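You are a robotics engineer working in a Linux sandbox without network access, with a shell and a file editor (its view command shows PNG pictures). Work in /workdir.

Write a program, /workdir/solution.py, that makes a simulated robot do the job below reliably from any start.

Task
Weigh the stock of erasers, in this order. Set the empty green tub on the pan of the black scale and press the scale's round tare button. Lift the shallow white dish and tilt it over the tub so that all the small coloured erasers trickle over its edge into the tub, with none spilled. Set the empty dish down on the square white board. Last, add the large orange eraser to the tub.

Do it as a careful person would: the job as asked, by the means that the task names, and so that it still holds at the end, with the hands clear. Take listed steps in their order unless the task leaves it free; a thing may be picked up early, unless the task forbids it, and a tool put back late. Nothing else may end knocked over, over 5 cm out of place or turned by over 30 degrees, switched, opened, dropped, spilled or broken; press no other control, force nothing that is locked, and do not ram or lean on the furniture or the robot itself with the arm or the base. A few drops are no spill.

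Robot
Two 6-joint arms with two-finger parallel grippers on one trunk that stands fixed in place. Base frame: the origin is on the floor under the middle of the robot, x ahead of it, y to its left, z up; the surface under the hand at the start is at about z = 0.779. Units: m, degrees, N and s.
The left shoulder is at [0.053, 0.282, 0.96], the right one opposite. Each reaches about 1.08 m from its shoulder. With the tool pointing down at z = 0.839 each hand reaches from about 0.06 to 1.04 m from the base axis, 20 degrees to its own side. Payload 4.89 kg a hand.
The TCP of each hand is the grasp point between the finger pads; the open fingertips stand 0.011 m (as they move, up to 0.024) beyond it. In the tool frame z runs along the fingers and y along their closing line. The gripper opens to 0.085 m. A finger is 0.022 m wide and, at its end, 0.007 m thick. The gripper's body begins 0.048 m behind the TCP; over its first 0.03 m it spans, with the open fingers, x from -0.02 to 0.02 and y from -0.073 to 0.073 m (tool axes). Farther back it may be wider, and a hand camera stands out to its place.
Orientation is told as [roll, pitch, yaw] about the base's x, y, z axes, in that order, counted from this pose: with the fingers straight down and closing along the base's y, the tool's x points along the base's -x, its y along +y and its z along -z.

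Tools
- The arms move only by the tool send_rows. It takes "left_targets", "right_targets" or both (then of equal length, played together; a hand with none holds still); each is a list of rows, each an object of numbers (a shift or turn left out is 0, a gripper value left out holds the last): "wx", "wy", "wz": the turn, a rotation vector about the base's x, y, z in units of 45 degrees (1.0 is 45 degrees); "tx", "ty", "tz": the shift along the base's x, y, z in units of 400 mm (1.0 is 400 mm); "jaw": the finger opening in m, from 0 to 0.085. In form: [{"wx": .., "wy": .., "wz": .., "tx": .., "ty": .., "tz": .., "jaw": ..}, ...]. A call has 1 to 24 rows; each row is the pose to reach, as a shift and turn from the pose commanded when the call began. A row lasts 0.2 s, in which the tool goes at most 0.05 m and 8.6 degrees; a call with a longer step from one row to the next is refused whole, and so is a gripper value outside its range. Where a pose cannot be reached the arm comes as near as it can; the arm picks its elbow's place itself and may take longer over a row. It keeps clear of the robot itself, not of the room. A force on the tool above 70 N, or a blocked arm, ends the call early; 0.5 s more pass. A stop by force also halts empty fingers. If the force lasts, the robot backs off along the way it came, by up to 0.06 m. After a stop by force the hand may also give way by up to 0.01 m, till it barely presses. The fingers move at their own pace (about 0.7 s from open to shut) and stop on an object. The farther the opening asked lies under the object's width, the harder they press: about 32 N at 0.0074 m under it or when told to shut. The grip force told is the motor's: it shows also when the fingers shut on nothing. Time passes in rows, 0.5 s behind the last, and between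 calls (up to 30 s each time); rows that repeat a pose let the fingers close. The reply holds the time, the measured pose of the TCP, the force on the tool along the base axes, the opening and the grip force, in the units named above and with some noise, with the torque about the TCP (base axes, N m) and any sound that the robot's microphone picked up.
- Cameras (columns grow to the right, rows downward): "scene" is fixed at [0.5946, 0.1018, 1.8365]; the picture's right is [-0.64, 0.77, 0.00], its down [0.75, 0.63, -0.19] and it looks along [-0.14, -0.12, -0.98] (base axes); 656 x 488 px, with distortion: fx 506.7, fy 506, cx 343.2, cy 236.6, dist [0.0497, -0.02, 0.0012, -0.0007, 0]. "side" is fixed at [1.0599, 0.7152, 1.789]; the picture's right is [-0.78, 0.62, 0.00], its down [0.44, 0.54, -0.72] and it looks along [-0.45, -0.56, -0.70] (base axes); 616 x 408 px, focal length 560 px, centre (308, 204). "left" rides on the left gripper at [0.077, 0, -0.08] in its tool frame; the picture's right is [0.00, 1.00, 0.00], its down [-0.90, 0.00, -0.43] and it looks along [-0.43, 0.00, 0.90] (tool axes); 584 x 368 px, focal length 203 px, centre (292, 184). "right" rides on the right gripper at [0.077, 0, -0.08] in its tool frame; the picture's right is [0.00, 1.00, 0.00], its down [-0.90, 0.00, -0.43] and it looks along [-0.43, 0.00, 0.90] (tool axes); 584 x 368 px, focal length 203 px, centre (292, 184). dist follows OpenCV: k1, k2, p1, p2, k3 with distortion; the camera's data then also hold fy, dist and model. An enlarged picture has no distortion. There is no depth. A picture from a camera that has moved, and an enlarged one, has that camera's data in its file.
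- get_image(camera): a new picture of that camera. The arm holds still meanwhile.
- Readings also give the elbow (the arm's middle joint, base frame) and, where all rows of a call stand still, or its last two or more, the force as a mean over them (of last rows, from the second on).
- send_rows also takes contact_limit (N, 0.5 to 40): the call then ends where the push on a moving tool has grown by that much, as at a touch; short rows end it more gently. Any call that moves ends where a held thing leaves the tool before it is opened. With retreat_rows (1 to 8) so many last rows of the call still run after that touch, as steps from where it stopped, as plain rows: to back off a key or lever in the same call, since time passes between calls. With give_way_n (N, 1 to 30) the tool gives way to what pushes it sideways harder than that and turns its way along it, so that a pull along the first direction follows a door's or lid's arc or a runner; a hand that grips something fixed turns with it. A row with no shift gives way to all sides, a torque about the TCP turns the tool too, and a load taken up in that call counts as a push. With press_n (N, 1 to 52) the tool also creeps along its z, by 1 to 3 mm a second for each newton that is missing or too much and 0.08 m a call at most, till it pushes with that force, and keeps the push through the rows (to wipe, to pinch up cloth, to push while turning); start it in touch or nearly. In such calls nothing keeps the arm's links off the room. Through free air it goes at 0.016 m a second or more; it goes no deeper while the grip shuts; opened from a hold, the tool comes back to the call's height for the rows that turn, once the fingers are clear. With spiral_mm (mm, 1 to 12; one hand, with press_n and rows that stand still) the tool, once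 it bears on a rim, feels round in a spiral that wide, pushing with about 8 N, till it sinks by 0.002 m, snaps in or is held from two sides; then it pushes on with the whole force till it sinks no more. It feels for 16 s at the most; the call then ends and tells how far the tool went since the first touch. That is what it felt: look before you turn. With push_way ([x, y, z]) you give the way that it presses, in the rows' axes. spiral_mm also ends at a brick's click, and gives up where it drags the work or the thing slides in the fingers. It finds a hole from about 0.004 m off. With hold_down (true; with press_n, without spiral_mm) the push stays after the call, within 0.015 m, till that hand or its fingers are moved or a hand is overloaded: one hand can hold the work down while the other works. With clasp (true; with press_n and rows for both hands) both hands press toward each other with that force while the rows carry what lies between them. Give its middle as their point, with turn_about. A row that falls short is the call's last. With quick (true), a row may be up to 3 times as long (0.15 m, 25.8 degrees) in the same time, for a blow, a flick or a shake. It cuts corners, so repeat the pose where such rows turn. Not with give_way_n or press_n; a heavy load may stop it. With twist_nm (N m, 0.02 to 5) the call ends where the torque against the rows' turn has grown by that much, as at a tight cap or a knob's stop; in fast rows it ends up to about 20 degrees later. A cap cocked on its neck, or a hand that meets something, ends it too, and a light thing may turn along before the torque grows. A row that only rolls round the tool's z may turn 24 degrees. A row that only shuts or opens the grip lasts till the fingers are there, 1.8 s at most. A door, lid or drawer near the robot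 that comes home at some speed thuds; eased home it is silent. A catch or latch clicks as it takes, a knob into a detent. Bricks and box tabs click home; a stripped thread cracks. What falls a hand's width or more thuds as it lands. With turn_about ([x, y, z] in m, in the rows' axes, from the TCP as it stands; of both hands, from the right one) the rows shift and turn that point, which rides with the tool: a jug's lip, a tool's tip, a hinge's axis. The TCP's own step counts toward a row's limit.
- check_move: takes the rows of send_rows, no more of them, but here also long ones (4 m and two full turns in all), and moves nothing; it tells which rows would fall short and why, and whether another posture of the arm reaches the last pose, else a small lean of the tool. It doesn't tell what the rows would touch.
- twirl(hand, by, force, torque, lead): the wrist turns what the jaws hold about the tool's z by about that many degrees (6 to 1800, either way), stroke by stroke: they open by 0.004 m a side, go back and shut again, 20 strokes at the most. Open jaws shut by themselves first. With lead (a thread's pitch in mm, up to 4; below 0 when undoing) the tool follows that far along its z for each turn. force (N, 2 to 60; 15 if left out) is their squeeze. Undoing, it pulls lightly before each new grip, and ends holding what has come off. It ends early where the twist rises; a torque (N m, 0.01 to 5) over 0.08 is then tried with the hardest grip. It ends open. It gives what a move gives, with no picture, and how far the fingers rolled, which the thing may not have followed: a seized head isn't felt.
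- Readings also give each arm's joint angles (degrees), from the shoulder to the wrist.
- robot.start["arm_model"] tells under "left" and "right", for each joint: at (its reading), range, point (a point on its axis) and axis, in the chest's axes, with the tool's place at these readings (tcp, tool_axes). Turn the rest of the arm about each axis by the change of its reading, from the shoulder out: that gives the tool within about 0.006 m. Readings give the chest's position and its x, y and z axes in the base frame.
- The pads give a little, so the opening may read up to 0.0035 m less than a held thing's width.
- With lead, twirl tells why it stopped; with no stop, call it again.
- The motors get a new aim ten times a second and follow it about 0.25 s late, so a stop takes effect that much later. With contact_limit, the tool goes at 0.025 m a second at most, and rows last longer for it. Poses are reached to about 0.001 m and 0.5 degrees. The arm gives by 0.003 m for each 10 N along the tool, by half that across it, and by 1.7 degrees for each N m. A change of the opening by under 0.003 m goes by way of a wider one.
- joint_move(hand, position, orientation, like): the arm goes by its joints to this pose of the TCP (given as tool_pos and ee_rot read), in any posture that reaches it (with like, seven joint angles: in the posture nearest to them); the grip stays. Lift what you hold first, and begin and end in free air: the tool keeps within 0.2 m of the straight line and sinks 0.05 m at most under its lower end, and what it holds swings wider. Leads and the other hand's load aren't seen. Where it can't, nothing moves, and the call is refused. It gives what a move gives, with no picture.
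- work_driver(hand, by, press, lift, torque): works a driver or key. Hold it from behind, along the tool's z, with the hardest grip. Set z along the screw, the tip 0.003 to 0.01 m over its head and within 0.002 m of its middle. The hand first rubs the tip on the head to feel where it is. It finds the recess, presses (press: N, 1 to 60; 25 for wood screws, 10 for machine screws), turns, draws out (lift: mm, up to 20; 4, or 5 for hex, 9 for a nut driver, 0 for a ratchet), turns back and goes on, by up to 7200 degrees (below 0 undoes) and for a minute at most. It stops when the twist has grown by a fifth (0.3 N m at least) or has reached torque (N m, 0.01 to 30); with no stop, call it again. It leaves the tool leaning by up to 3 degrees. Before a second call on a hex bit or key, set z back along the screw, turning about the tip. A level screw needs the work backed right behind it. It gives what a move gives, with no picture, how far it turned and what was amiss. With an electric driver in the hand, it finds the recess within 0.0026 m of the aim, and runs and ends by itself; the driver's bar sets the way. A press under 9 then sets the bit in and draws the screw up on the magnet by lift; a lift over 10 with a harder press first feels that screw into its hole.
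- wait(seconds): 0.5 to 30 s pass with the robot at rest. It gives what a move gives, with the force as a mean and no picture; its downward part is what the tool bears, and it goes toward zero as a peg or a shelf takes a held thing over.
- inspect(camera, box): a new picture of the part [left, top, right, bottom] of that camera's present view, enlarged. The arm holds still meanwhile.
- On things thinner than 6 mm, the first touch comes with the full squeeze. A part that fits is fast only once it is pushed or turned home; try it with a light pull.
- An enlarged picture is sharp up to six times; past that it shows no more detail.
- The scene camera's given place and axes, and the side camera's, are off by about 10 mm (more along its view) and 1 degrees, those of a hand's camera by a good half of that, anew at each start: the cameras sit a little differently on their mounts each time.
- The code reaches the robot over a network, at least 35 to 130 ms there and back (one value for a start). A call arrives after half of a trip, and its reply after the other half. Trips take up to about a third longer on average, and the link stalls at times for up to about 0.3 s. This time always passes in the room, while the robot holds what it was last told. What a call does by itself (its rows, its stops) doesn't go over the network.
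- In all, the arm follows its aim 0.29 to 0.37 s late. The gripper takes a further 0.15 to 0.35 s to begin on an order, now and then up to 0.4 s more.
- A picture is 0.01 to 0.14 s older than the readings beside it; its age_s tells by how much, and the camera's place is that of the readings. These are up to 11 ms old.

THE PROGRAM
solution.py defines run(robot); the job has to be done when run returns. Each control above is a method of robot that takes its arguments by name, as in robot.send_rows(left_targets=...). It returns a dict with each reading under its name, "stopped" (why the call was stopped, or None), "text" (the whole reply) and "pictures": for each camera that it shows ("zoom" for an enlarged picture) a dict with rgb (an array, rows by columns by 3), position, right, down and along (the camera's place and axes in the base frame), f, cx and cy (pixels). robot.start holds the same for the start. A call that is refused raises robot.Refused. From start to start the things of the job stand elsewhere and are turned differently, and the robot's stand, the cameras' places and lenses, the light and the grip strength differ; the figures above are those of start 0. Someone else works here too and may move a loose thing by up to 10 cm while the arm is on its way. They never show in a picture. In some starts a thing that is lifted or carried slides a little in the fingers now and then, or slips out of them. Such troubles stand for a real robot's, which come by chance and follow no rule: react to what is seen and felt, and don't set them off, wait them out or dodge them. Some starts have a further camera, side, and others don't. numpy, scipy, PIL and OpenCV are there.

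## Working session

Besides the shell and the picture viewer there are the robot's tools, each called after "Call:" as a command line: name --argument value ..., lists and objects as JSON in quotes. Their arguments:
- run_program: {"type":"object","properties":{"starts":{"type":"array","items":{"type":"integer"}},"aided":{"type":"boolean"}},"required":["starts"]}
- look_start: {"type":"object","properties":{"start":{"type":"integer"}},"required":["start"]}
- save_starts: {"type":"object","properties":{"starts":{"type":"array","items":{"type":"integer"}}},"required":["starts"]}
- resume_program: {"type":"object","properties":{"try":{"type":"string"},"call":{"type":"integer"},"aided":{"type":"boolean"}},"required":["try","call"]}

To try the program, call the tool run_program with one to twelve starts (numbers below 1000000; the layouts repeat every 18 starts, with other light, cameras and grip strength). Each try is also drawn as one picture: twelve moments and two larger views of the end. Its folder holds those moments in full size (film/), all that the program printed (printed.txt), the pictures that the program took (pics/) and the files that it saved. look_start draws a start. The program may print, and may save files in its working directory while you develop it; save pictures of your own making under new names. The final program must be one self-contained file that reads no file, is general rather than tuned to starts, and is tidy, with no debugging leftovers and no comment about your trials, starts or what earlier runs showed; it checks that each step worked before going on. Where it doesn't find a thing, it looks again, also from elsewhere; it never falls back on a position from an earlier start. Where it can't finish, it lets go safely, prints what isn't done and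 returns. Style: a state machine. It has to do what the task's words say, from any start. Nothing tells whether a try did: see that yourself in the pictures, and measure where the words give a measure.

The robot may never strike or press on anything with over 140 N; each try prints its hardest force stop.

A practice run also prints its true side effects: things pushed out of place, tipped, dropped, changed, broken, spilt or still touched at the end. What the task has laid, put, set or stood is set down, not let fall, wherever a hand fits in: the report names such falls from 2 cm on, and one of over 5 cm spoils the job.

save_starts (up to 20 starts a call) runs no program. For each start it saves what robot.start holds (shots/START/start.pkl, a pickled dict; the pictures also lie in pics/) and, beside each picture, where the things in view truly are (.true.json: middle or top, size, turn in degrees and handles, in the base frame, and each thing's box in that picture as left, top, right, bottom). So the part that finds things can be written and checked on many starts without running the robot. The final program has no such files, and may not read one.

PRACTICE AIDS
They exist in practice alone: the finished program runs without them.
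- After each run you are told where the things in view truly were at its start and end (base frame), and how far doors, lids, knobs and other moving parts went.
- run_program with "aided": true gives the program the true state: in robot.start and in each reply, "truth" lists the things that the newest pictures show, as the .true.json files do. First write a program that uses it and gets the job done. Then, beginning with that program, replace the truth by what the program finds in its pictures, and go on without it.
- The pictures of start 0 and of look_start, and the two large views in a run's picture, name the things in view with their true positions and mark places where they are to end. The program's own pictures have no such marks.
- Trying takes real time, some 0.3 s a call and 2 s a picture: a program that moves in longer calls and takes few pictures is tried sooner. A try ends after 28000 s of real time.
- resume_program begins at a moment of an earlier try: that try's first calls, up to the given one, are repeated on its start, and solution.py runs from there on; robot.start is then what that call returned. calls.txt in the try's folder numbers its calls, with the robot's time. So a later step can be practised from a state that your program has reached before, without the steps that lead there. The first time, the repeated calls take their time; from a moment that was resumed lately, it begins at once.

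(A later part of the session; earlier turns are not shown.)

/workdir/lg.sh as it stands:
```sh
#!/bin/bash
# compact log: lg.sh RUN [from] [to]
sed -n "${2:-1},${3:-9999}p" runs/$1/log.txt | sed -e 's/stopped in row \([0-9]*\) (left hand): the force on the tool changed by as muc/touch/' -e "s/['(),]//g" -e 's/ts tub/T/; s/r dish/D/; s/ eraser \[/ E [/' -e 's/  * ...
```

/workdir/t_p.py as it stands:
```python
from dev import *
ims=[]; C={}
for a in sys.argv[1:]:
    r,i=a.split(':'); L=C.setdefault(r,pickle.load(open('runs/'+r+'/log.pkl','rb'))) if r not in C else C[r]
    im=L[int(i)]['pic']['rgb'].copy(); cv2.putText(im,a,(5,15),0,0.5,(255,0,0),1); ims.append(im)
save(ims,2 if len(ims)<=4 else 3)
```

Call:
run_program --starts '[662,660,652,653,663,654,655,656,657,659,661,665]' --aided true

```text
start 662: the program ran to its end; ended at 260 s after 131 calls; force stops 0; side effects: none; picture: runs/028_start662/film.png
truly, at the start (base frame, m): small parts tub middle [0.653, -0.155, 0.812], turned -33.0 degrees; kitchen scale pan top [0.758, 0.23, 0.778], turned -90.0 degrees; kitchen scale tare button middle [0.654, 0.175, 0.779], slid to -0.0 (shut 0.0, open 0.002); eraser dish middle [0.52, 0.23, 0.77], turned -90.0 degrees; small block eraser middle [0.508, 0.25, 0.768], turned -90.0 degrees; small block eraser middle [0.508, 0.21, 0.768], turned -90.0 degrees; small block eraser middle [0.534, 0.25, 0.768], turned -90.0 degrees; small block eraser middle [0.534, 0.21, 0.768], turned -90.0 degrees; square work board middle [0.711, -0.051, 0.782], turned -89.0 degrees; eraser middle [0.933, 0.166, 0.766], turned 170.0 degrees; shavings bin middle [0.51, 0.453, 0.859], turned -96.0 degrees; electric pencil sharpener middle [0.523, 0.441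, 0.84], turned -96.0 degrees; small barrel plug middle [0.514, 0.387, 0.781], turned -6.0 degrees
truly, at the end (base frame, m): small parts tub middle [0.76, 0.227, 0.805], turned -98.0 degrees; kitchen scale pan top [0.758, 0.23, 0.778], turned -90.0 degrees; kitchen scale tare button middle [0.654, 0.175, 0.779], slid to -0.0 (shut 0.0, open 0.002); eraser dish middle [0.739, -0.123, 0.795], turned -154.0 degrees; small block eraser middle [0.744, 0.217, 0.786], turned -98.0 degrees; small block eraser middle [0.739, 0.237, 0.799], turned 172.0 degrees; small block eraser middle [0.772, 0.214, 0.791], turned -103.0 degrees; small block eraser middle [0.775, 0.244, 0.787], turned 73.0 degrees; square work board middle [0.711, -0.051, 0.782], turned -89.0 degrees; eraser middle [0.755, 0.224, 0.803], turned 83.0 degrees; sticky note middle [0.7, -0.052, 0.785], turned -84.0 degrees; sharpened pencil middle [0.659, -0.005, 0.789], turned -174.0 degrees; sharpened pencil middle [0.656, 0.016, 0.789], turned -176.0 degrees; unsharpened pencil middle [0.674, 0.036, 0.789], turned -177.0 degrees; unsharpened pencil middle [0.674, 0.044, 0.789], turned -177.0 degrees; unsharpened pencil middle [0.675, 0.053, 0.789], turned -177.0 degrees
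truly, parts that move: kitchen scale tare button slides from 0 (shut) to 2 (open) mm: -0 at the start, -0 to 1.5 on the way, -0 at the end; clamp lever turns from -3 (shut) to 75 (open) degrees: -0.5 at the start, -0.5 to -0.5 on the way, -0.5 at the end
Done.

start 660: the program ran to its end; ended at 215 s after 120 calls; force stops 0; side effects: none; picture: runs/028_start660/film.png
truly, at the start (base frame, m): small parts tub middle [0.654, -0.146, 0.812], turned -67.0 degrees; kitchen scale pan top [0.758, 0.23, 0.778], turned -90.0 degrees; kitchen scale tare button middle [0.654, 0.175, 0.779], slid to -0.0 (shut 0.0, open 0.002); eraser dish middle [0.52, 0.23, 0.77], turned -90.0 degrees; small block eraser middle [0.508, 0.25, 0.768], turned -90.0 degrees; small block eraser middle [0.508, 0.21, 0.768], turned -90.0 degrees; small block eraser middle [0.534, 0.25, 0.768], turned -90.0 degrees; small block eraser middle [0.534, 0.21, 0.768], turned -90.0 degrees; square work board middle [0.711, -0.051, 0.782], turned -89.0 degrees; eraser middle [0.905, 0.223, 0.766], turned -102.0 degrees; electric pencil sharpener middle [0.523, 0.441, 0.84], turned -96.0 degrees; shavings bin middle [0.51, 0.453, 0.859], turned -96.0 degrees; steel ruler middle [0.503, -0.021, 0.78], turned -90.0 degrees; sharpened pencil middle [0.659, -0.005, 0.789], turned -174.0 degrees; unsharpened pencil middle [0.669, 0.082, 0.789], turned -176.0 degrees; sticky note middle [0.7, -0.052, 0.785], turned -84.0 degrees
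truly, at the end (base frame, m): small parts tub middle [0.76, 0.232, 0.805], turned -97.0 degrees; kitchen scale pan top [0.758, 0.23, 0.778], turned -90.0 degrees; kitchen scale tare button middle [0.654, 0.175, 0.779], slid to -0.0 (shut 0.0, open 0.002); eraser dish middle [0.74, -0.124, 0.795], turned -153.0 degrees; small block eraser middle [0.744, 0.222, 0.786], turned -96.0 degrees; small block eraser middle [0.748, 0.257, 0.786], turned 82.0 degrees; small block eraser middle [0.77, 0.22, 0.786], turned -96.0 degrees; small block eraser middle [0.774, 0.254, 0.786], turned 84.0 degrees; square work board middle [0.711, -0.051, 0.782], turned -89.0 degrees; eraser middle [0.758, 0.231, 0.797], turned 173.0 degrees; sticky note middle [0.7, -0.052, 0.785], turned -84.0 degrees; sharpened pencil middle [0.659, -0.005, 0.789], turned -174.0 degrees; sharpened pencil middle [0.656, 0.016, 0.789], turned -176.0 degrees; unsharpened pencil middle [0.674, 0.036, 0.789], turned -177.0 degrees; unsharpened pencil middle [0.674, 0.044, 0.789], turned -177.0 degrees; unsharpened pencil middle [0.675, 0.053, 0.789], turned -177.0 degrees
truly, parts that move: kitchen scale tare button slides from 0 (shut) to 2 (open) mm: -0 at the start, -0 to 1.5 on the way, -0 at the end; clamp lever turns from -3 (shut) to 75 (open) degrees: -0.5 at the start, -0.5 to -0.5 on the way, -0.5 at the end
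Done.

start 652: the program ran to its end; ended at 330 s after 178 calls; force stops 0; side effects: none; picture: runs/028_start652/film.png
truly, at the start (base frame, m): small parts tub middle [0.71, -0.183, 0.812], turned 6.0 degrees; kitchen scale pan top [0.708, 0.18, 0.778], turned -90.0 degrees; kitchen scale tare button middle [0.604, 0.125, 0.779], slid to -0.0 (shut 0.0, open 0.002); eraser dish middle [0.47, 0.18, 0.77], turned -90.0 degrees; small block eraser middle [0.458, 0.2, 0.768], turned -90.0 degrees; small block eraser middle [0.458, 0.16, 0.768], turned -90.0 degrees; small block eraser middle [0.484, 0.2, 0.768], turned -90.0 degrees; small block eraser middle [0.484, 0.16, 0.768], turned -90.0 degrees; square work board middle [0.661, -0.101, 0.782], turned -89.0 degrees; eraser middle [0.86, 0.128, 0.766], turned 6.0 degrees; shavings bin middle [0.46, 0.403, 0.859], turned -96.0 degrees; electric pencil sharpener middle [0.473, 0.391, 0.84], turned -96.0 degrees; small barrel plug middle [0.464, 0.337, 0.781], turned -6.0 degrees; thick cable connector middle [0.634, -0.474, 0.788], turned 27.0 degrees; sticky note middle [0.65, -0.102, 0.785], turned -84.0 degrees; sharpened pencil middle [0.609, -0.055, 0.789], turned -174.0 degrees
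truly, at the end (base frame, m): small parts tub middle [0.709, 0.18, 0.805], turned 76.0 degrees; kitchen scale pan top [0.708, 0.18, 0.778], turned -90.0 degrees; kitchen scale tare button middle [0.604, 0.125, 0.779], slid to -0.0 (shut 0.0, open 0.002); eraser dish middle [0.687, -0.174, 0.795], turned -158.0 degrees; small block eraser middle [0.695, 0.168, 0.786], turned -106.0 degrees; small block eraser middle [0.702, 0.203, 0.786], turned 73.0 degrees; small block eraser middle [0.722, 0.162, 0.786], turned -105.0 degrees; small block eraser middle [0.727, 0.201, 0.786], turned 73.0 degrees; square work board middle [0.661, -0.101, 0.782], turned -89.0 degrees; eraser middle [0.707, 0.18, 0.797], turned 75.0 degrees; sticky note middle [0.65, -0.102, 0.785], turned -84.0 degrees; sharpened pencil middle [0.609, -0.055, 0.789], turned -174.0 degrees; sharpened pencil middle [0.606, -0.034, 0.789], turned -176.0 degrees; unsharpened pencil middle [0.624, -0.014, 0.789], turned -177.0 degrees; unsharpened pencil middle [0.624, -0.006, 0.789], turned -177.0 degrees; unsharpened pencil middle [0.625, 0.003, 0.789], turned -177.0 degrees
truly, parts that move: kitchen scale tare button slides from 0 (shut) to 2 (open) mm: -0 at the start, -0 to 1.5 on the way, -0 at the end
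POUR: it slipped out of the fingers
Done.

start 653: the program ran to its end; ended at 193 s after 116 calls; force stops 0; side effects: none; picture: runs/028_start653/film.png
truly, at the start (base frame, m): small parts tub middle [0.662, -0.166, 0.812], turned 6.0 degrees; kitchen scale pan top [0.758, 0.18, 0.778], turned -90.0 degrees; kitchen scale tare button middle [0.654, 0.125, 0.779], slid to -0.0 (shut 0.0, open 0.002); eraser dish middle [0.52, 0.18, 0.77], turned -90.0 degrees; small block eraser middle [0.508, 0.2, 0.768], turned -90.0 degrees; small block eraser middle [0.508, 0.16, 0.768], turned -90.0 degrees; small block eraser middle [0.534, 0.2, 0.768], turned -90.0 degrees; small block eraser middle [0.534, 0.16, 0.768], turned -90.0 degrees; square work board middle [0.712, -0.101, 0.782], turned -89.0 degrees; eraser middle [0.944, 0.14, 0.766], turned 2.0 degrees; sharpener rotor middle [0.523, 0.391, 0.874], turned to -0.0 degrees (shut 0.0, open 360.0); shavings bin middle [0.51, 0.403, 0.859], turned -96.0 degrees; electric pencil sharpener middle [0.523, 0.391, 0.84], turned -96.0 degrees; small barrel plug middle [0.514, 0.337, 0.781], turned -6.0 degrees; steel ruler middle [0.503, -0.071, 0.78], turned -90.0 degrees; sharpened pencil middle [0.659, -0.055, 0.789], turned -174.0 degrees
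truly, at the end (base frame, m): small parts tub middle [0.758, 0.183, 0.805], turned 79.0 degrees; kitchen scale pan top [0.758, 0.18, 0.778], turned -90.0 degrees; kitchen scale tare button middle [0.654, 0.125, 0.779], slid to -0.0 (shut 0.0, open 0.002); eraser dish middle [0.739, -0.173, 0.795], turned -156.0 degrees; small block eraser middle [0.742, 0.175, 0.786], turned -101.0 degrees; small block eraser middle [0.75, 0.212, 0.786], turned 78.0 degrees; small block eraser middle [0.769, 0.169, 0.791], turned -106.0 degrees; small block eraser middle [0.773, 0.2, 0.786], turned 80.0 degrees; square work board middle [0.712, -0.101, 0.782], turned -89.0 degrees; eraser middle [0.757, 0.18, 0.803], turned -11.0 degrees; sticky note middle [0.7, -0.102, 0.785], turned -84.0 degrees; sharpened pencil middle [0.659, -0.055, 0.789], turned -174.0 degrees; sharpened pencil middle [0.656, -0.034, 0.789], turned -176.0 degrees; unsharpened pencil middle [0.674, -0.014, 0.789], turned -177.0 degrees; unsharpened pencil middle [0.674, -0.005, 0.789], turned -177.0 degrees; unsharpened pencil middle [0.675, 0.003, 0.789], turned -177.0 degrees
truly, parts that move: kitchen scale tare button slides from 0 (shut) to 2 (open) mm: -0 at the start, -0 to 1.5 on the way, -0 at the end; sharpener rotor turns from 0 (shut) to 360 (open) degrees: -0 at the start, -0 to -0 on the way, -0 at the end; clamp lever turns from -3 (shut) to 75 (open) degrees: -0.5 at the start, -0.5 to -0.5 on the way, -0.5 at the end
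Done.

start 663: the program ran to its end; ended at 198 s after 118 calls; force stops 0; side effects: none; picture: runs/028_start663/film.png
truly, at the start (base frame, m): small parts tub middle [0.718, -0.25, 0.812], turned -48.0 degrees; kitchen scale pan top [0.758, 0.13, 0.778], turned -90.0 degrees; kitchen scale tare button middle [0.654, 0.075, 0.779], slid to -0.0 (shut 0.0, open 0.002); eraser dish middle [0.52, 0.13, 0.77], turned -90.0 degrees; small block eraser middle [0.508, 0.15, 0.768], turned -90.0 degrees; small block eraser middle [0.508, 0.11, 0.768], turned -90.0 degrees; small block eraser middle [0.534, 0.15, 0.768], turned -90.0 degrees; small block eraser middle [0.534, 0.11, 0.768], turned -90.0 degrees; square work board middle [0.711, -0.151, 0.782], turned -89.0 degrees; eraser middle [0.957, 0.157, 0.766], turned -97.0 degrees; shavings bin middle [0.51, 0.353, 0.859], turned -96.0 degrees; electric pencil sharpener middle [0.523, 0.341, 0.84], turned -96.0 degrees; small barrel plug middle [0.514, 0.287, 0.781], turned -6.0 degrees; sharpener lead middle [0.598, 0.422, 0.771]; kitchen scale middle [0.74, 0.13, 0.769], turned -90.0 degrees; extension cord middle [0.584, 0.331, 0.71]
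truly, at the end (base frame, m): small parts tub middle [0.759, 0.131, 0.805], turned -105.0 degrees; kitchen scale pan top [0.758, 0.13, 0.778], turned -90.0 degrees; kitchen scale tare button middle [0.654, 0.075, 0.779], slid to -0.0 (shut 0.0, open 0.002); eraser dish middle [0.739, -0.223, 0.795], turned -159.0 degrees; small block eraser middle [0.744, 0.124, 0.786], turned -106.0 degrees; small block eraser middle [0.752, 0.154, 0.786], turned 74.0 degrees; small block eraser middle [0.769, 0.117, 0.786], turned -104.0 degrees; small block eraser middle [0.78, 0.155, 0.786], turned 73.0 degrees; square work board middle [0.711, -0.151, 0.782], turned -89.0 degrees; eraser middle [0.756, 0.133, 0.797], turned -13.0 degrees; sticky note middle [0.7, -0.152, 0.785], turned -84.0 degrees; sharpened pencil middle [0.659, -0.105, 0.789], turned -174.0 degrees; sharpened pencil middle [0.656, -0.084, 0.789], turned -176.0 degrees; unsharpened pencil middle [0.674, -0.064, 0.789], turned -177.0 degrees; unsharpened pencil middle [0.674, -0.056, 0.789], turned -177.0 degrees; unsharpened pencil middle [0.675, -0.047, 0.789], turned -177.0 degrees
truly, parts that move: kitchen scale tare button slides from 0 (shut) to 2 (open) mm: -0 at the start, -0 to 1.4 on the way, -0 at the end; clamp lever turns from -3 (shut) to 75 (open) degrees: -0.5 at the start, -0.5 to -0.5 on the way, -0.5 at the end
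Done.

start 654: the program ran to its end; ended at 242 s after 138 calls; force stops 0; side effects: none; picture: runs/028_start654/film.png
truly, at the start (base frame, m): small parts tub middle [0.722, -0.171, 0.812], turned -10.0 degrees; kitchen scale pan top [0.708, 0.18, 0.778], turned -90.0 degrees; kitchen scale tare button middle [0.604, 0.125, 0.779], slid to -0.0 (shut 0.0, open 0.002); eraser dish middle [0.47, 0.18, 0.77], turned -90.0 degrees; small block eraser middle [0.458, 0.2, 0.768], turned -90.0 degrees; small block eraser middle [0.458, 0.16, 0.768], turned -90.0 degrees; small block eraser middle [0.484, 0.2, 0.768], turned -90.0 degrees; small block eraser middle [0.484, 0.16, 0.768], turned -90.0 degrees; square work board middle [0.662, -0.101, 0.782], turned -89.0 degrees; eraser middle [0.898, 0.275, 0.766], turned -97.0 degrees; shavings bin middle [0.46, 0.403, 0.859], turned -96.0 degrees; electric pencil sharpener middle [0.473, 0.391, 0.84], turned -96.0 degrees; sticky note middle [0.65, -0.102, 0.785], turned -84.0 degrees; sharpened pencil middle [0.609, -0.055, 0.789], turned -174.0 degrees; steel ruler middle [0.453, -0.071, 0.78], turned -90.0 degrees; sharpened pencil middle [0.606, -0.034, 0.789], turned -176.0 degrees
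truly, at the end (base frame, m): small parts tub middle [0.71, 0.179, 0.805], turned 75.0 degrees; kitchen scale pan top [0.708, 0.18, 0.778], turned -90.0 degrees; kitchen scale tare button middle [0.604, 0.125, 0.779], slid to -0.0 (shut 0.0, open 0.002); eraser dish middle [0.689, -0.173, 0.795], turned -158.0 degrees; small block eraser middle [0.694, 0.174, 0.791], turned -106.0 degrees; small block eraser middle [0.701, 0.203, 0.786], turned 74.0 degrees; small block eraser middle [0.72, 0.169, 0.786], turned -107.0 degrees; small block eraser middle [0.727, 0.199, 0.786], turned 72.0 degrees; square work board middle [0.661, -0.101, 0.782], turned -89.0 degrees; eraser middle [0.712, 0.178, 0.802], turned -106.0 degrees; sticky note middle [0.65, -0.102, 0.785], turned -84.0 degrees; sharpened pencil middle [0.609, -0.055, 0.789], turned -174.0 degrees; sharpened pencil middle [0.606, -0.034, 0.789], turned -176.0 degrees; unsharpened pencil middle [0.624, -0.014, 0.789], turned -177.0 degrees; unsharpened pencil middle [0.624, -0.005, 0.789], turned -177.0 degrees; unsharpened pencil middle [0.625, 0.003, 0.789], turned -177.0 degrees
truly, parts that move: kitchen scale tare button slides from 0 (shut) to 2 (open) mm: -0 at the start, -0 to 1.4 on the way, -0 at the end; clamp lever turns from -3 (shut) to 75 (open) degrees: -0.5 at the start, -0.5 to -0.5 on the way, -0.5 at the end
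Done.

start 655: the program ran to its end; ended at 208 s after 123 calls; force stops 0; side effects: none; picture: runs/028_start655/film.png
truly, at the start (base frame, m): small parts tub middle [0.673, -0.244, 0.812], turned -100.0 degrees; kitchen scale pan top [0.708, 0.13, 0.778], turned -90.0 degrees; kitchen scale tare button middle [0.604, 0.075, 0.779], slid to -0.0 (shut 0.0, open 0.002); eraser dish middle [0.47, 0.13, 0.77], turned -90.0 degrees; small block eraser middle [0.458, 0.15, 0.768], turned -90.0 degrees; small block eraser middle [0.458, 0.11, 0.768], turned -90.0 degrees; small block eraser middle [0.484, 0.15, 0.768], turned -90.0 degrees; small block eraser middle [0.484, 0.11, 0.768], turned -90.0 degrees; square work board middle [0.661, -0.151, 0.782], turned -89.0 degrees; eraser middle [0.915, 0.168, 0.766], turned -62.0 degrees; shavings bin middle [0.46, 0.353, 0.859], turned -96.0 degrees; electric pencil sharpener middle [0.473, 0.341, 0.84], turned -96.0 degrees; small barrel plug middle [0.464, 0.287, 0.781], turned -6.0 degrees; steel ruler middle [0.453, -0.121, 0.78], turned -90.0 degrees; sharpened pencil middle [0.609, -0.105, 0.789], turned -174.0 degrees; sticky note middle [0.65, -0.152, 0.785], turned -84.0 degrees
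truly, at the end (base frame, m): small parts tub middle [0.705, 0.133, 0.805], turned -106.0 degrees; kitchen scale pan top [0.708, 0.13, 0.778], turned -90.0 degrees; kitchen scale tare button middle [0.604, 0.075, 0.779], slid to -0.0 (shut 0.0, open 0.002); eraser dish middle [0.69, -0.224, 0.795], turned -160.0 degrees; small block eraser middle [0.689, 0.127, 0.786], turned -105.0 degrees; small block eraser middle [0.698, 0.161, 0.786], turned 76.0 degrees; small block eraser middle [0.714, 0.118, 0.786], turned -105.0 degrees; small block eraser middle [0.719, 0.138, 0.797], turned -125.0 degrees; square work board middle [0.661, -0.151, 0.782], turned -89.0 degrees; eraser middle [0.7, 0.118, 0.797], turned -15.0 degrees; sticky note middle [0.65, -0.152, 0.785], turned -84.0 degrees; sharpened pencil middle [0.609, -0.105, 0.789], turned -174.0 degrees; sharpened pencil middle [0.606, -0.084, 0.789], turned -176.0 degrees; unsharpened pencil middle [0.624, -0.064, 0.789], turned -177.0 degrees; unsharpened pencil middle [0.624, -0.056, 0.789], turned -177.0 degrees; unsharpened pencil middle [0.625, -0.047, 0.789], turned -177.0 degrees
truly, parts that move: kitchen scale tare button slides from 0 (shut) to 2 (open) mm: -0 at the start, -0 to 1.4 on the way, -0 at the end; clamp lever turns from -3 (shut) to 75 (open) degrees: -0.5 at the start, -0.5 to -0.5 on the way, -0.5 at the end
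Done.

start 656: the program ran to its end; ended at 225 s after 124 calls; force stops 0; side effects: none; picture: runs/028_start656/film.png
truly, at the start (base frame, m): small parts tub middle [0.696, -0.2, 0.812], turned -130.0 degrees; kitchen scale pan top [0.708, 0.18, 0.778], turned -90.0 degrees; kitchen scale tare button middle [0.604, 0.125, 0.779], slid to -0.0 (shut 0.0, open 0.002); eraser dish middle [0.47, 0.18, 0.77], turned -90.0 degrees; small block eraser middle [0.458, 0.2, 0.768], turned -90.0 degrees; small block eraser middle [0.458, 0.16, 0.768], turned -90.0 degrees; small block eraser middle [0.484, 0.2, 0.768], turned -90.0 degrees; small block eraser middle [0.484, 0.16, 0.768], turned -90.0 degrees; square work board middle [0.661, -0.101, 0.782], turned -89.0 degrees; eraser middle [0.882, 0.23, 0.766], turned -100.0 degrees; shavings bin middle [0.46, 0.403, 0.859], turned -96.0 degrees; electric pencil sharpener middle [0.473, 0.391, 0.84], turned -96.0 degrees; small barrel plug middle [0.464, 0.337, 0.781], turned -6.0 degrees; unsharpened pencil middle [0.619, 0.032, 0.789], turned -176.0 degrees; kitchen scale middle [0.69, 0.18, 0.769], turned -90.0 degrees; unsharpened pencil middle [0.621, 0.012, 0.789], turned -177.0 degrees
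truly, at the end (base frame, m): small parts tub middle [0.708, 0.182, 0.805], turned -105.0 degrees; kitchen scale pan top [0.708, 0.18, 0.778], turned -90.0 degrees; kitchen scale tare button middle [0.604, 0.125, 0.779], slid to -0.0 (shut 0.0, open 0.002); eraser dish middle [0.689, -0.173, 0.795], turned -158.0 degrees; small block eraser middle [0.692, 0.175, 0.786], turned -105.0 degrees; small block eraser middle [0.702, 0.211, 0.786], turned 75.0 degrees; small block eraser middle [0.717, 0.168, 0.786], turned -104.0 degrees; small block eraser middle [0.724, 0.197, 0.786], turned 76.0 degrees; square work board middle [0.661, -0.101, 0.782], turned -89.0 degrees; eraser middle [0.709, 0.181, 0.797], turned 165.0 degrees; sticky note middle [0.65, -0.102, 0.785], turned -84.0 degrees; sharpened pencil middle [0.609, -0.055, 0.789], turned -174.0 degrees; sharpened pencil middle [0.606, -0.034, 0.789], turned -176.0 degrees; unsharpened pencil middle [0.624, -0.014, 0.789], turned -177.0 degrees; unsharpened pencil middle [0.624, -0.006, 0.789], turned -177.0 degrees; unsharpened pencil middle [0.625, 0.003, 0.789], turned -177.0 degrees
truly, parts that move: kitchen scale tare button slides from 0 (shut) to 2 (open) mm: -0 at the start, -0 to 1.4 on the way, -0 at the end; clamp lever turns from -3 (shut) to 75 (open) degrees: -0.5 at the start, -0.5 to -0.5 on the way, -0.5 at the end
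Done.

start 657: the program ran to its end; ended at 197 s after 116 calls; force stops 0; side effects: none; picture: runs/028_start657/film.png
truly, at the start (base frame, m): small parts tub middle [0.648, -0.2, 0.812], turned -152.0 degrees; kitchen scale pan top [0.658, 0.18, 0.778], turned -90.0 degrees; kitchen scale tare button middle [0.554, 0.125, 0.779], slid to -0.0 (shut 0.0, open 0.002); eraser dish middle [0.42, 0.18, 0.77], turned -90.0 degrees; small block eraser middle [0.408, 0.2, 0.768], turned -90.0 degrees; small block eraser middle [0.408, 0.16, 0.768], turned -90.0 degrees; small block eraser middle [0.434, 0.2, 0.768], turned -90.0 degrees; small block eraser middle [0.434, 0.16, 0.768], turned -90.0 degrees; square work board middle [0.612, -0.101, 0.782], turned -89.0 degrees; eraser middle [0.852, 0.221, 0.766], turned -77.0 degrees; shavings bin middle [0.41, 0.403, 0.859], turned -96.0 degrees; electric pencil sharpener middle [0.423, 0.391, 0.84], turned -96.0 degrees; kitchen scale middle [0.64, 0.18, 0.769], turned -90.0 degrees; small barrel plug middle [0.414, 0.337, 0.781], turned -6.0 degrees; sharpener lead middle [0.498, 0.472, 0.771]
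truly, at the end (base frame, m): small parts tub middle [0.658, 0.182, 0.805], turned -104.0 degrees; kitchen scale pan top [0.658, 0.18, 0.778], turned -90.0 degrees; kitchen scale tare button middle [0.554, 0.125, 0.779], slid to -0.0 (shut 0.0, open 0.002); eraser dish middle [0.638, -0.173, 0.795], turned -161.0 degrees; small block eraser middle [0.643, 0.178, 0.786], turned -103.0 degrees; small block eraser middle [0.651, 0.209, 0.786], turned 76.0 degrees; small block eraser middle [0.668, 0.168, 0.786], turned -103.0 degrees; small block eraser middle [0.673, 0.199, 0.786], turned 76.0 degrees; square work board middle [0.611, -0.101, 0.782], turned -89.0 degrees; eraser middle [0.657, 0.184, 0.797], turned -14.0 degrees; sticky note middle [0.6, -0.102, 0.785], turned -84.0 degrees; sharpened pencil middle [0.559, -0.055, 0.789], turned -174.0 degrees; sharpened pencil middle [0.556, -0.034, 0.789], turned -176.0 degrees; unsharpened pencil middle [0.574, -0.014, 0.789], turned -177.0 degrees; unsharpened pencil middle [0.574, -0.005, 0.789], turned -177.0 degrees; unsharpened pencil middle [0.575, 0.003, 0.789], turned -177.0 degrees
truly, parts that move: kitchen scale tare button slides from 0 (shut) to 2 (open) mm: -0 at the start, -0 to 1.5 on the way, -0 at the end; clamp lever turns from -3 (shut) to 75 (open) degrees: -0.5 at the start, -0.5 to -0.5 on the way, -0.5 at the end
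Done.

start 659: the program ran to its end; ended at 199 s after 116 calls; force stops 0; side effects: none; picture: runs/028_start659/film.png
truly, at the start (base frame, m): small parts tub middle [0.74, -0.181, 0.812], turned -67.0 degrees; kitchen scale pan top [0.758, 0.18, 0.778], turned -90.0 degrees; kitchen scale tare button middle [0.654, 0.125, 0.779], slid to -0.0 (shut 0.0, open 0.002); eraser dish middle [0.52, 0.18, 0.77], turned -90.0 degrees; small block eraser middle [0.508, 0.2, 0.768], turned -90.0 degrees; small block eraser middle [0.508, 0.16, 0.768], turned -90.0 degrees; small block eraser middle [0.534, 0.2, 0.768], turned -90.0 degrees; small block eraser middle [0.534, 0.16, 0.768], turned -90.0 degrees; square work board middle [0.712, -0.101, 0.782], turned -89.0 degrees; eraser middle [0.94, 0.272, 0.766], turned -43.0 degrees; shavings bin middle [0.51, 0.403, 0.859], turned -96.0 degrees; electric pencil sharpener middle [0.523, 0.391, 0.84], turned -96.0 degrees; steel ruler middle [0.503, -0.071, 0.78], turned -90.0 degrees; small barrel plug middle [0.514, 0.337, 0.781], turned -6.0 degrees; sharpened pencil middle [0.659, -0.055, 0.789], turned -174.0 degrees; sticky note middle [0.7, -0.102, 0.785], turned -84.0 degrees
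truly, at the end (base frame, m): small parts tub middle [0.76, 0.182, 0.805], turned -101.0 degrees; kitchen scale pan top [0.758, 0.18, 0.778], turned -90.0 degrees; kitchen scale tare button middle [0.654, 0.125, 0.779], slid to -0.0 (shut 0.0, open 0.002); eraser dish middle [0.739, -0.173, 0.795], turned -156.0 degrees; small block eraser middle [0.744, 0.173, 0.786], turned -101.0 degrees; small block eraser middle [0.751, 0.209, 0.786], turned 77.0 degrees; small block eraser middle [0.769, 0.168, 0.786], turned -101.0 degrees; small block eraser middle [0.777, 0.205, 0.786], turned 79.0 degrees; square work board middle [0.711, -0.101, 0.782], turned -89.0 degrees; eraser middle [0.757, 0.181, 0.797], turned -101.0 degrees; sticky note middle [0.7, -0.102, 0.785], turned -84.0 degrees; sharpened pencil middle [0.659, -0.055, 0.789], turned -174.0 degrees; sharpened pencil middle [0.656, -0.034, 0.789], turned -176.0 degrees; unsharpened pencil middle [0.674, -0.014, 0.789], turned -177.0 degrees; unsharpened pencil middle [0.674, -0.005, 0.789], turned -177.0 degrees; unsharpened pencil middle [0.675, 0.003, 0.789], turned -177.0 degrees
truly, parts that move: kitchen scale tare button slides from 0 (shut) to 2 (open) mm: -0 at the start, -0 to 1.4 on the way, -0 at the end; clamp lever turns from -3 (shut) to 75 (open) degrees: -0.5 at the start, -0.5 to -0.5 on the way, -0.5 at the end
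Done.

start 661: the program ran to its end; ended at 271 s after 142 calls; force stops 0; side effects: none; picture: runs/028_start661/film.png
truly, at the start (base frame, m): small parts tub middle [0.523, -0.199, 0.812], turned -101.0 degrees; kitchen scale pan top [0.658, 0.13, 0.778], turned -90.0 degrees; kitchen scale tare button middle [0.554, 0.075, 0.779], slid to -0.0 (shut 0.0, open 0.002); eraser dish middle [0.42, 0.13, 0.77], turned -90.0 degrees; small block eraser middle [0.408, 0.15, 0.768], turned -90.0 degrees; small block eraser middle [0.408, 0.11, 0.768], turned -90.0 degrees; small block eraser middle [0.434, 0.15, 0.768], turned -90.0 degrees; small block eraser middle [0.434, 0.11, 0.768], turned -90.0 degrees; square work board middle [0.611, -0.151, 0.782], turned -89.0 degrees; eraser middle [0.862, 0.153, 0.766], turned 24.0 degrees; shavings bin middle [0.41, 0.353, 0.859], turned -96.0 degrees; electric pencil sharpener middle [0.423, 0.341, 0.84], turned -96.0 degrees; sticky note middle [0.6, -0.152, 0.785], turned -84.0 degrees; sharpened pencil middle [0.559, -0.105, 0.789], turned -174.0 degrees; sharpened pencil middle [0.556, -0.084, 0.789], turned -176.0 degrees; steel ruler middle [0.403, -0.121, 0.78], turned -90.0 degrees
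truly, at the end (base frame, m): small parts tub middle [0.658, 0.13, 0.805], turned -110.0 degrees; kitchen scale pan top [0.658, 0.13, 0.778], turned -90.0 degrees; kitchen scale tare button middle [0.554, 0.075, 0.779], slid to -0.0 (shut 0.0, open 0.002); eraser dish middle [0.64, -0.224, 0.795], turned -163.0 degrees; small block eraser middle [0.643, 0.126, 0.786], turned -110.0 degrees; small block eraser middle [0.655, 0.159, 0.786], turned 70.0 degrees; small block eraser middle [0.667, 0.117, 0.786], turned -110.0 degrees; small block eraser middle [0.679, 0.15, 0.786], turned 70.0 degrees; square work board middle [0.611, -0.151, 0.782], turned -89.0 degrees; eraser middle [0.657, 0.129, 0.797], turned 69.0 degrees; sticky note middle [0.6, -0.152, 0.785], turned -84.0 degrees; sharpened pencil middle [0.559, -0.105, 0.789], turned -174.0 degrees; sharpened pencil middle [0.556, -0.084, 0.789], turned -176.0 degrees; unsharpened pencil middle [0.574, -0.064, 0.789], turned -177.0 degrees; unsharpened pencil middle [0.574, -0.056, 0.789], turned -177.0 degrees; unsharpened pencil middle [0.575, -0.047, 0.789], turned -177.0 degrees
truly, parts that move: kitchen scale tare button slides from 0 (shut) to 2 (open) mm: -0 at the start, -0 to 1.5 on the way, -0 at the end; clamp lever turns from -3 (shut) to 75 (open) degrees: -0.5 at the start, -0.5 to -0.5 on the way, -0.5 at the end
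ADD_ERASER: the fingers did not get hold of the large eraser
Done.

start 665: the program ran to its end; ended at 203 s after 117 calls; force stops 0; side effects: board pencil was pushed out of place; board pencil was pushed out of place; board pencil was pushed out of place; board pencil was pushed out of place; board pencil was pushed out of place; board pencil was pushed out of place; picture: runs/028_start665/film.png
truly, at the start (base frame, m): small parts tub middle [0.549, -0.213, 0.812], turned -11.0 degrees; kitchen scale pan top [0.658, 0.18, 0.778], turned -90.0 degrees; kitchen scale tare button middle [0.554, 0.125, 0.779], slid to -0.0 (shut 0.0, open 0.002); eraser dish middle [0.42, 0.18, 0.77], turned -90.0 degrees; small block eraser middle [0.408, 0.2, 0.768], turned -90.0 degrees; small block eraser middle [0.408, 0.16, 0.768], turned -90.0 degrees; small block eraser middle [0.434, 0.2, 0.768], turned -90.0 degrees; small block eraser middle [0.434, 0.16, 0.768], turned -90.0 degrees; square work board middle [0.612, -0.101, 0.782], turned -89.0 degrees; eraser middle [0.859, 0.15, 0.766], turned 33.0 degrees; electric pencil sharpener middle [0.423, 0.391, 0.84], turned -96.0 degrees; shavings bin middle [0.41, 0.403, 0.859], turned -96.0 degrees; kitchen scale middle [0.64, 0.18, 0.769], turned -90.0 degrees; small barrel plug middle [0.414, 0.337, 0.781], turned -6.0 degrees; unsharpened pencil middle [0.569, 0.032, 0.789], turned -176.0 degrees; sharpener lead middle [0.498, 0.472, 0.771]
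truly, at the end (base frame, m): small parts tub middle [0.655, 0.188, 0.809], turned -105.0 degrees; kitchen scale pan top [0.658, 0.18, 0.778], turned -90.0 degrees; kitchen scale tare button middle [0.554, 0.125, 0.779], slid to -0.0 (shut 0.0, open 0.002); eraser dish middle [0.588, -0.024, 0.795], turned -175.0 degrees; small block eraser middle [0.639, 0.177, 0.791], turned -105.0 degrees; small block eraser middle [0.648, 0.21, 0.789], turned 75.0 degrees; small block eraser middle [0.664, 0.17, 0.791], turned -104.0 degrees; small block eraser middle [0.675, 0.206, 0.789], turned 73.0 degrees; square work board middle [0.614, -0.097, 0.782], turned -89.0 degrees; eraser middle [0.655, 0.191, 0.8], turned -15.0 degrees; sticky note middle [0.602, -0.098, 0.785], turned -84.0 degrees; sharpened pencil middle [0.566, 0.077, 0.786], turned -155.0 degrees; sharpened pencil middle [0.554, 0.081, 0.786], turned -155.0 degrees; unsharpened pencil middle [0.559, 0.093, 0.785], turned -156.0 degrees; unsharpened pencil middle [0.566, 0.075, 0.764], turned -174.0 degrees; unsharpened pencil middle [0.555, 0.098, 0.782], turned -155.0 degrees
truly, parts that move: kitchen scale tare button slides from 0 (shut) to 2 (open) mm: -0 at the start, -0 to 1.4 on the way, -0 at the end; clamp lever turns from -3 (shut) to 75 (open) degrees: -0.5 at the start, -0.5 to -0.5 on the way, -0.5 at the end
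Done.
```

```bash
cd /workdir && ./lg.sh 028_start665 1 200 | sed 's/ E \[[^;]*;//' | cut -c1-150 | sed -n '1,16p;28,200p'
```

```text
 0.0 == park
 0.0 == survey
 6.5 pic 0 T [0.549 -0.213 0.812] y-11.0 t0; D [0.42 0.18 0.77] y-90.0 t0;
 10.1 pic 1 T [0.549 -0.213 0.812] y-11.0 t0; D [0.42 0.18 0.77] y-90.0 t0;
 13.9 pic 2 T [0.549 -0.213 0.812] y-11.0 t0; D [0.42 0.18 0.77] y-90.0 t0;
 17.7 pic 3 T [0.549 -0.213 0.812] y-11.0 t0; D [0.42 0.18 0.77] y-90.0 t0;
 20.4 pic 4 T [0.549 -0.213 0.812] y-11.0 t0; D [0.42 0.18 0.77] y-90.0 t0;
 23.2 pic 5 T [0.549 -0.213 0.812] y-11.0 t0; D [0.42 0.18 0.77] y-90.0 t0;
 26.8 pic 6 T [0.549 -0.213 0.812] y-11.0 t0; D [0.42 0.18 0.77] y-90.0 t0;
 26.8 mount [0.0009 0.0012 -0.0179 -0.1743 -0.8373 0.5198] 64
 26.8 spot tub [0.5493 -0.2144 0.8391] y-11 t0
 26.8 spot dish None
 26.8 spot dish [0.4197 0.18 0.7772] y90 t0
 26.8 spot large E [0.8603 0.15 0.7692] y33 t0
 26.8 == place_tub
 26.8 choose_grip tub 16 4 [-10.0 -24.0 -10.0]
 70.7 follow_tub True [0.66 0.1877 0.8302] y-102 t0
 77.5 stop touchh [heard: click] [0.5555 0.1253 0.8029] [0.1 -0.8 2.5]
 81.7 pic 12 T [0.653 0.183 0.81] y-105.0 t5; D [0.42 0.18 0.77] y-90.0 t0;
 81.7 display True
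 86.2 pic 13 T [0.653 0.183 0.81] y-105.0 t5; D [0.42 0.18 0.77] y-90.0 t0;
 86.2 spot tub [0.653 0.1844 0.8333] y-106 t0
 86.2 == take_dish
 90.1 pic 14 T [0.653 0.183 0.81] y-105.0 t5; D [0.42 0.18 0.77] y-90.0 t0;
 90.1 choose_grip dish 2 0 [55.0 -0.0 -90.0]
 95.5 pic 15 T [0.653 0.183 0.81] y-105.0 t5; D [0.42 0.18 0.77] y-90.0 t0;
 95.5 spot dish [0.4203 0.1792 0.7803] y90 t0
 105.2 pic 16 T [0.653 0.183 0.81] y-105.0 t5; D [0.421 0.181 0.791] y-90.0 t0;
 105.2 gauge [0.4208 0.1803 0.7998] y90 t1 slide [-1.0 0.0 1.0] [0.0 1.0 0.0] 0.0747
 105.2 == pour
 105.2 pic 17 T [0.653 0.183 0.81] y-105.0 t5; D [0.421 0.181 0.791] y-90.0 t0;
 105.2 gauge [0.4208 0.1803 0.7997] y90 t2 slide [-1.0 0.0 1.0] [0.0 1.0 0.0] 0.0747
 105.2 erasers_in_dish [blue green orange pink]
 113.2 pic 18 T [0.654 0.191 0.809] y-105.0 t4; D [0.631 0.108 0.852] y-106.0 t1;
 113.2 gauge [0.6306 0.1071 0.8619] y74 t2 slide [-0.0 0.0 0.0] [0.0 -0.0 -0.0] 0.0747
 113.2 follow_tub True [0.653 0.1844 0.8333] y74 t0
 116.3 pic 19 T [0.654 0.191 0.809] y-105.0 t4; D [0.634 0.111 0.879] y-106.0 t35;
 116.3 gauge [0.6353 0.1156 0.8871] y74 t36 slide [-0.0 0.0 1.0] [0.0 -1.0 0.0] 0.0747
 116.3 follow_tub True [0.653 0.1844 0.8333] y74 t0
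 120.2 pic 20 T [0.654 0.191 0.809] y-105.0 t4; D [0.639 0.133 0.892] y-106.0 t72;
 120.2 gauge [0.6419 0.1417 0.895] y74 t73 slide [-0.0 0.0 2.0] [0.0 -1.0 -0.0] 0.0747
 120.2 follow_tub True [0.653 0.1844 0.8333] y74 t0
 123.3 pic 21 T [0.654 0.191 0.809] y-105.0 t4; D [0.642 0.144 0.891] y-107.0 t87;
 123.3 gauge [0.6462 0.1564 0.8933] y-95 t91 slide [2.0 1.0 -2.0] [0.0 -4.0 -0.0] 0.0747
 126.2 pic 22 T [0.654 0.192 0.809] y-105.0 t4; D [0.643 0.154 0.891] y73.0 t98;
 126.2 gauge [0.6476 0.1685 0.8909] y-106 t104 slide [3.0 0.0 -3.0] [0.0 -6.0 0.0] 0.0747
 129.5 pic 23 T [0.654 0.192 0.809] y-105.0 t4; D [0.648 0.165 0.888] y75.0 t113;
 129.5 gauge [0.6504 0.1742 0.8851] y-105 t114 slide [-0.0 0.0 0.0] [-0.0 -1.0 0.0] 0.0747
 135.0 == pour
 135.0 pic 24 T [0.655 0.194 0.809] y-105.0 t4; D [0.632 0.108 0.851] y-105.0 t1;
 135.0 gauge [0.6319 0.1074 0.8609] y75 t1 slide [-0.0 0.0 1.0] [0.0 -0.0 -0.0] 0.0747
 135.0 erasers_in_dish []
 135.0 == put_dish
 139.8 pic 25 T [0.655 0.189 0.809] y-104.0 t4; D [0.587 -0.024 0.817] y-175.0 t2;
 139.8 gauge [0.5871 -0.0238 0.8261] y5 t3 slide [-1.0 0.0 1.0] [0.0 3.0 -0.0] 0.0747
 141.5 stop touch [] [0.5633 -0.0265 0.8051] [0.7 0.8 1.2]
 147.9 pic 26 T [0.655 0.189 0.809] y-104.0 t4; D [0.588 -0.024 0.795] y-175.0 t0;
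 147.9 spot dish [0.5885 -0.0247 0.8041] y5 t0
 147.9 == check_tub
 158.4 pic 27 T [0.655 0.189 0.809] y-104.0 t4; D [0.588 -0.024 0.795] y-175.0 t0;
 158.4 spot tub [0.6549 0.1891 0.8333] y75 t0
 158.4 area 2 474
 158.4 area 33 504
 158.4 area 110 463
 158.4 area 205 462
 158.4 == add_eraser
 161.4 pic 28 T [0.655 0.189 0.809] y-104.0 t4; D [0.588 -0.024 0.795] y-175.0 t0;
 161.4 spot large E [0.8589 0.1489 0.7723] y32 t0
 161.4 choose_grip large eraser 120 6 [-5.0 8.0 32.0]
 166.3 pic 29 T [0.655 0.189 0.809] y-104.0 t4; D [0.588 -0.024 0.795] y-175.0 t0;
 166.3 spot large E [0.8592 0.1493 0.7723] y33 t0
 177.5 pic 30 T [0.655 0.189 0.809] y-104.0 t4; D [0.588 -0.024 0.795] y-175.0 t0;
 177.5 gauge [0.8592 0.151 0.7901] y33 t1 slide [-0.0 -0.0 2.0] [0.0 -1.0 -0.0] 0.0219
 183.2 pic 31 T [0.655 0.189 0.809] y-104.0 t4; D [0.588 -0.024 0.795] y-175.0 t0;
 183.2 gauge [0.656 0.1872 0.8725] y-15 t1 slide [-1.0 -0.0 1.0] [0.0 0.0 -0.0] 0.0219
 183.2 follow_tub True [0.6549 0.1891 0.8333] y75 t0
 184.7 stop touch [] [0.6581 0.1903 0.8209] [-0.5 0.0 1.0]
 193.5 == check_tub
 197.1 pic 32 T [0.655 0.188 0.809] y-105.0 t4; D [0.588 -0.024 0.795] y-175.0 t0;
 197.1 spot tub [0.6549 0.1896 0.8333] y75 t0
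 197.1 area 2 290
 197.1 area 33 484
 197.1 area 110 281
 197.1 area 205 363
 197.1 area 28 1308
 197.1 == check_dish
 200.4 pic 33 T [0.655 0.188 0.809] y-105.0 t4; D [0.588 -0.024 0.795] y-175.0 t0;
 200.4 spot dish [0.5887 -0.0247 0.8041] y5 t0
 203.0 free_hand None
 203.0 scale [0.6417 0.1798 0.7783] y-0 t0 board [0.6119 -0.1017 0.7841] y1 t0 visits {POUR: 2 CHECK_TUB: 2}
```

View /workdir/runs/028_start665/film.png

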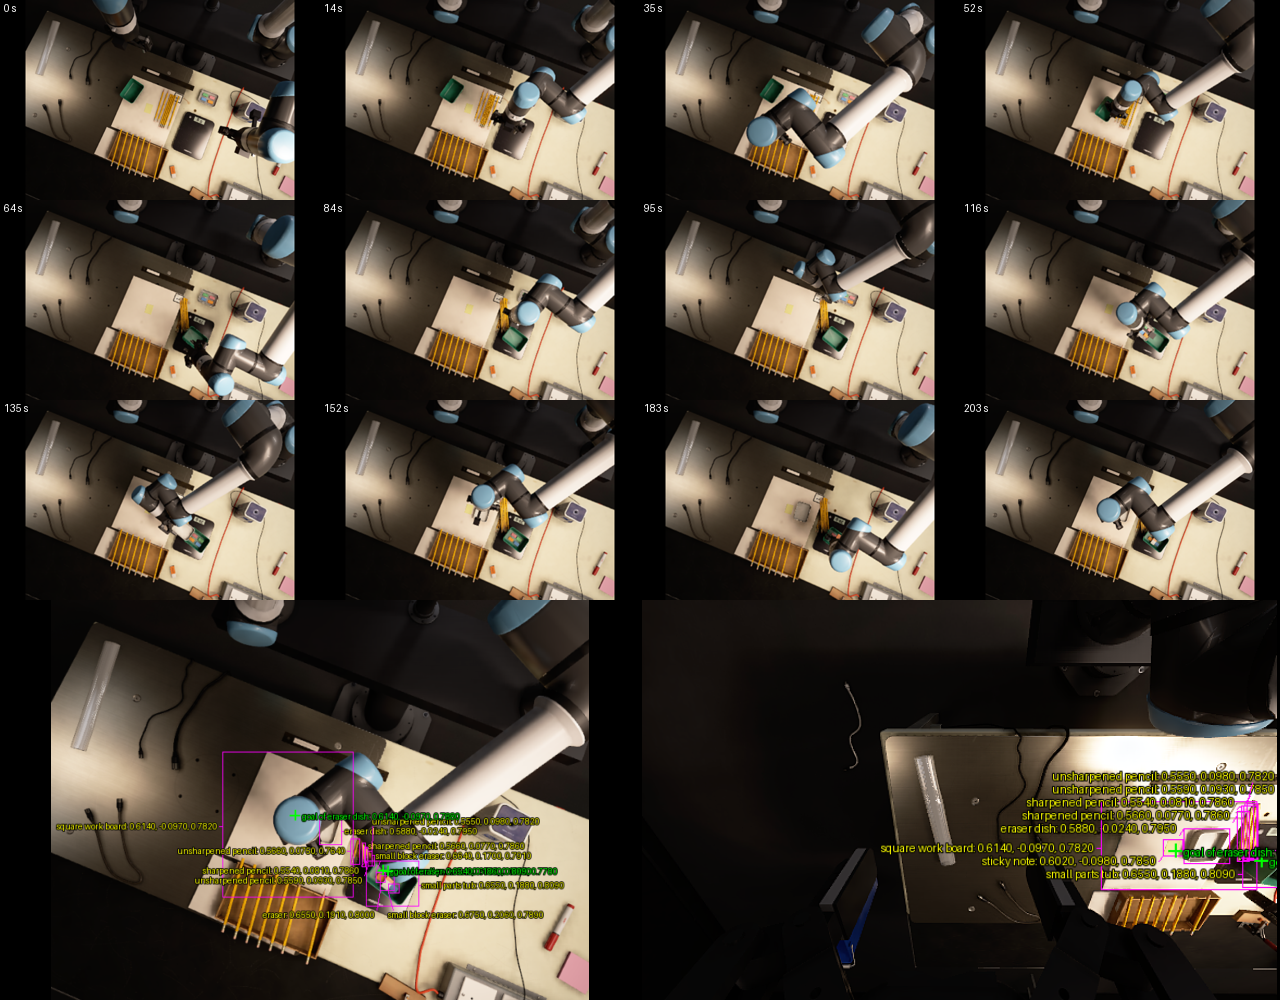

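```bash
cd /workdir && ./lg.sh 028_start665 16 28 | sed 's/ E \[[^;]*;//; s/D \[[^;]*;//' | cut -c1-150; sed -n 24,42p runs/028_start665/calls.txt | tr '\n' ';'; python t_p.py 028_start665:7 028_start665:8 028_start665:9 028_start665:10; for r in runs/028*; do echo $r $(grep -m2 "gauge" $r/log.txt | sed "s/.*slide',//" | tr -d "\n"); done
```

```text
 26.8 choose_grip tub 16 4 [-10.0 -24.0 -10.0]
 38.0 pic 7 T [0.549 -0.213 0.812] y-11.0 t0; 
 38.0 spot tub [0.5493 -0.2135 0.8391] y-11 t0
 48.7 pic 8 T [0.549 -0.212 0.832] y-11.0 t1; 
 48.7 gauge [0.5497 -0.2135 0.8596] y-13 t1 slide [-2.0 -1.0 1.0] [0.0 1.0 2.0] 0.0027
 56.1 pic 9 T [0.659 0.186 0.81] y-103.0 t4; 
 56.1 gauge [0.6605 0.186 0.838] y-103 t3 slide [11.0 1.0 15.0] [-0.0 -3.0 1.0] 0.0032
 58.3 stop touchh [] [0.6966 0.1665 0.8484] [1.1 -0.3 3.5]
 63.8 pic 10 T [0.653 0.183 0.81] y-105.0 t5; 
 63.8 spot tub [0.6513 0.1764 0.8302] y-106 t0
 63.8 == tare
 70.7 pic 11 T [0.653 0.183 0.81] y-105.0 t5; 
 70.7 follow_tub True [0.66 0.1877 0.8302] y-102 t0
24 38.0 s send_rows;25 38.1 s get_image;26 39.7 s send_rows;27 44.6 s send_rows;28 47.0 s send_rows;29 48.7 s send_rows;30 48.8 s get_image;31 51.6 s send_rows;32 56.1 s send_rows;33 56.2 s get_image;34 58.3 s send_rows;35 59.8 s send_rows;36 61.7 s send_rows;37 63.8 s send_rows;38 63.9 s get_image;39 65.8 s send_rows;40 70.7 s send_rows;41 70.8 s get_image;42 73.2 s send_rows;runs/028_start652 [-1.0, -1.0, 3.0], [0.0, -0.0, 2.0], 0.0026) [-0.0, -1.0, 3.0], [0.0, -0.0, 2.0], 0.0026)
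runs/028_start653 [-0.0, -1.0, 2.0], [0.0, -0.0, 2.0], 0.0027) [-1.0, -0.0, 3.0], [-0.0, 1.0, 1.0], 0.0027)
runs/028_start654 [-1.0, -0.0, 1.0], [-0.0, 1.0, -2.0], 0.0029) [-0.0, 1.0, 2.0], [0.0, 1.0, -2.0], 0.0029)
runs/028_start655 [-1.0, 1.0, 2.0], [0.0, -0.0, 2.0], 0.0027) [-1.0, 0.0, 3.0], [-0.0, -0.0, 2.0], 0.0027)
runs/028_start656 [-2.0, 0.0, 1.0], [-0.0, 0.0, -2.0], 0.0025) [-1.0, -1.0, 0.0], [-0.0, 0.0, -2.0], 0.0025)
runs/028_start657 [0.0, 0.0, 0.0], [0.0, 0.0, 2.0], 0.0028) [0.0, 1.0, 1.0], [-0.0, 0.0, 1.0], 0.0028)
runs/028_start659 [-1.0, -1.0, 1.0], [0.0, 1.0, 2.0], 0.0026) [-0.0, -1.0, 1.0], [0.0, 0.0, 2.0], 0.0026)
runs/028_start660 [-2.0, -1.0, 2.0], [0.0, 0.0, 2.0], 0.0027) [-2.0, -1.0, 2.0], [0.0, 1.0, 2.0], 0.0027)
runs/028_start661 [-1.0, 0.0, 2.0], [-1.0, 0.0, -3.0], 0.0029) [-0.0, -0.0, 1.0], [-0.0, 0.0, -2.0], 0.0029)
runs/028_start662 [-2.0, -1.0, 2.0], [0.0, 0.0, 2.0], 0.0028) [-2.0, -1.0, 2.0], [-0.0, 0.0, 1.0], 0.0028)
runs/028_start663 [-1.0, 0.0, 0.0], [0.0, 1.0, 2.0], 0.0027) [-1.0, -1.0, 1.0], [-0.0, -0.0, 1.0], 0.0027)
runs/028_start665 [-2.0, -1.0, 1.0], [0.0, 1.0, 2.0], 0.0027) [11.0, 1.0, 15.0], [-0.0, -3.0, 1.0], 0.0032)
```

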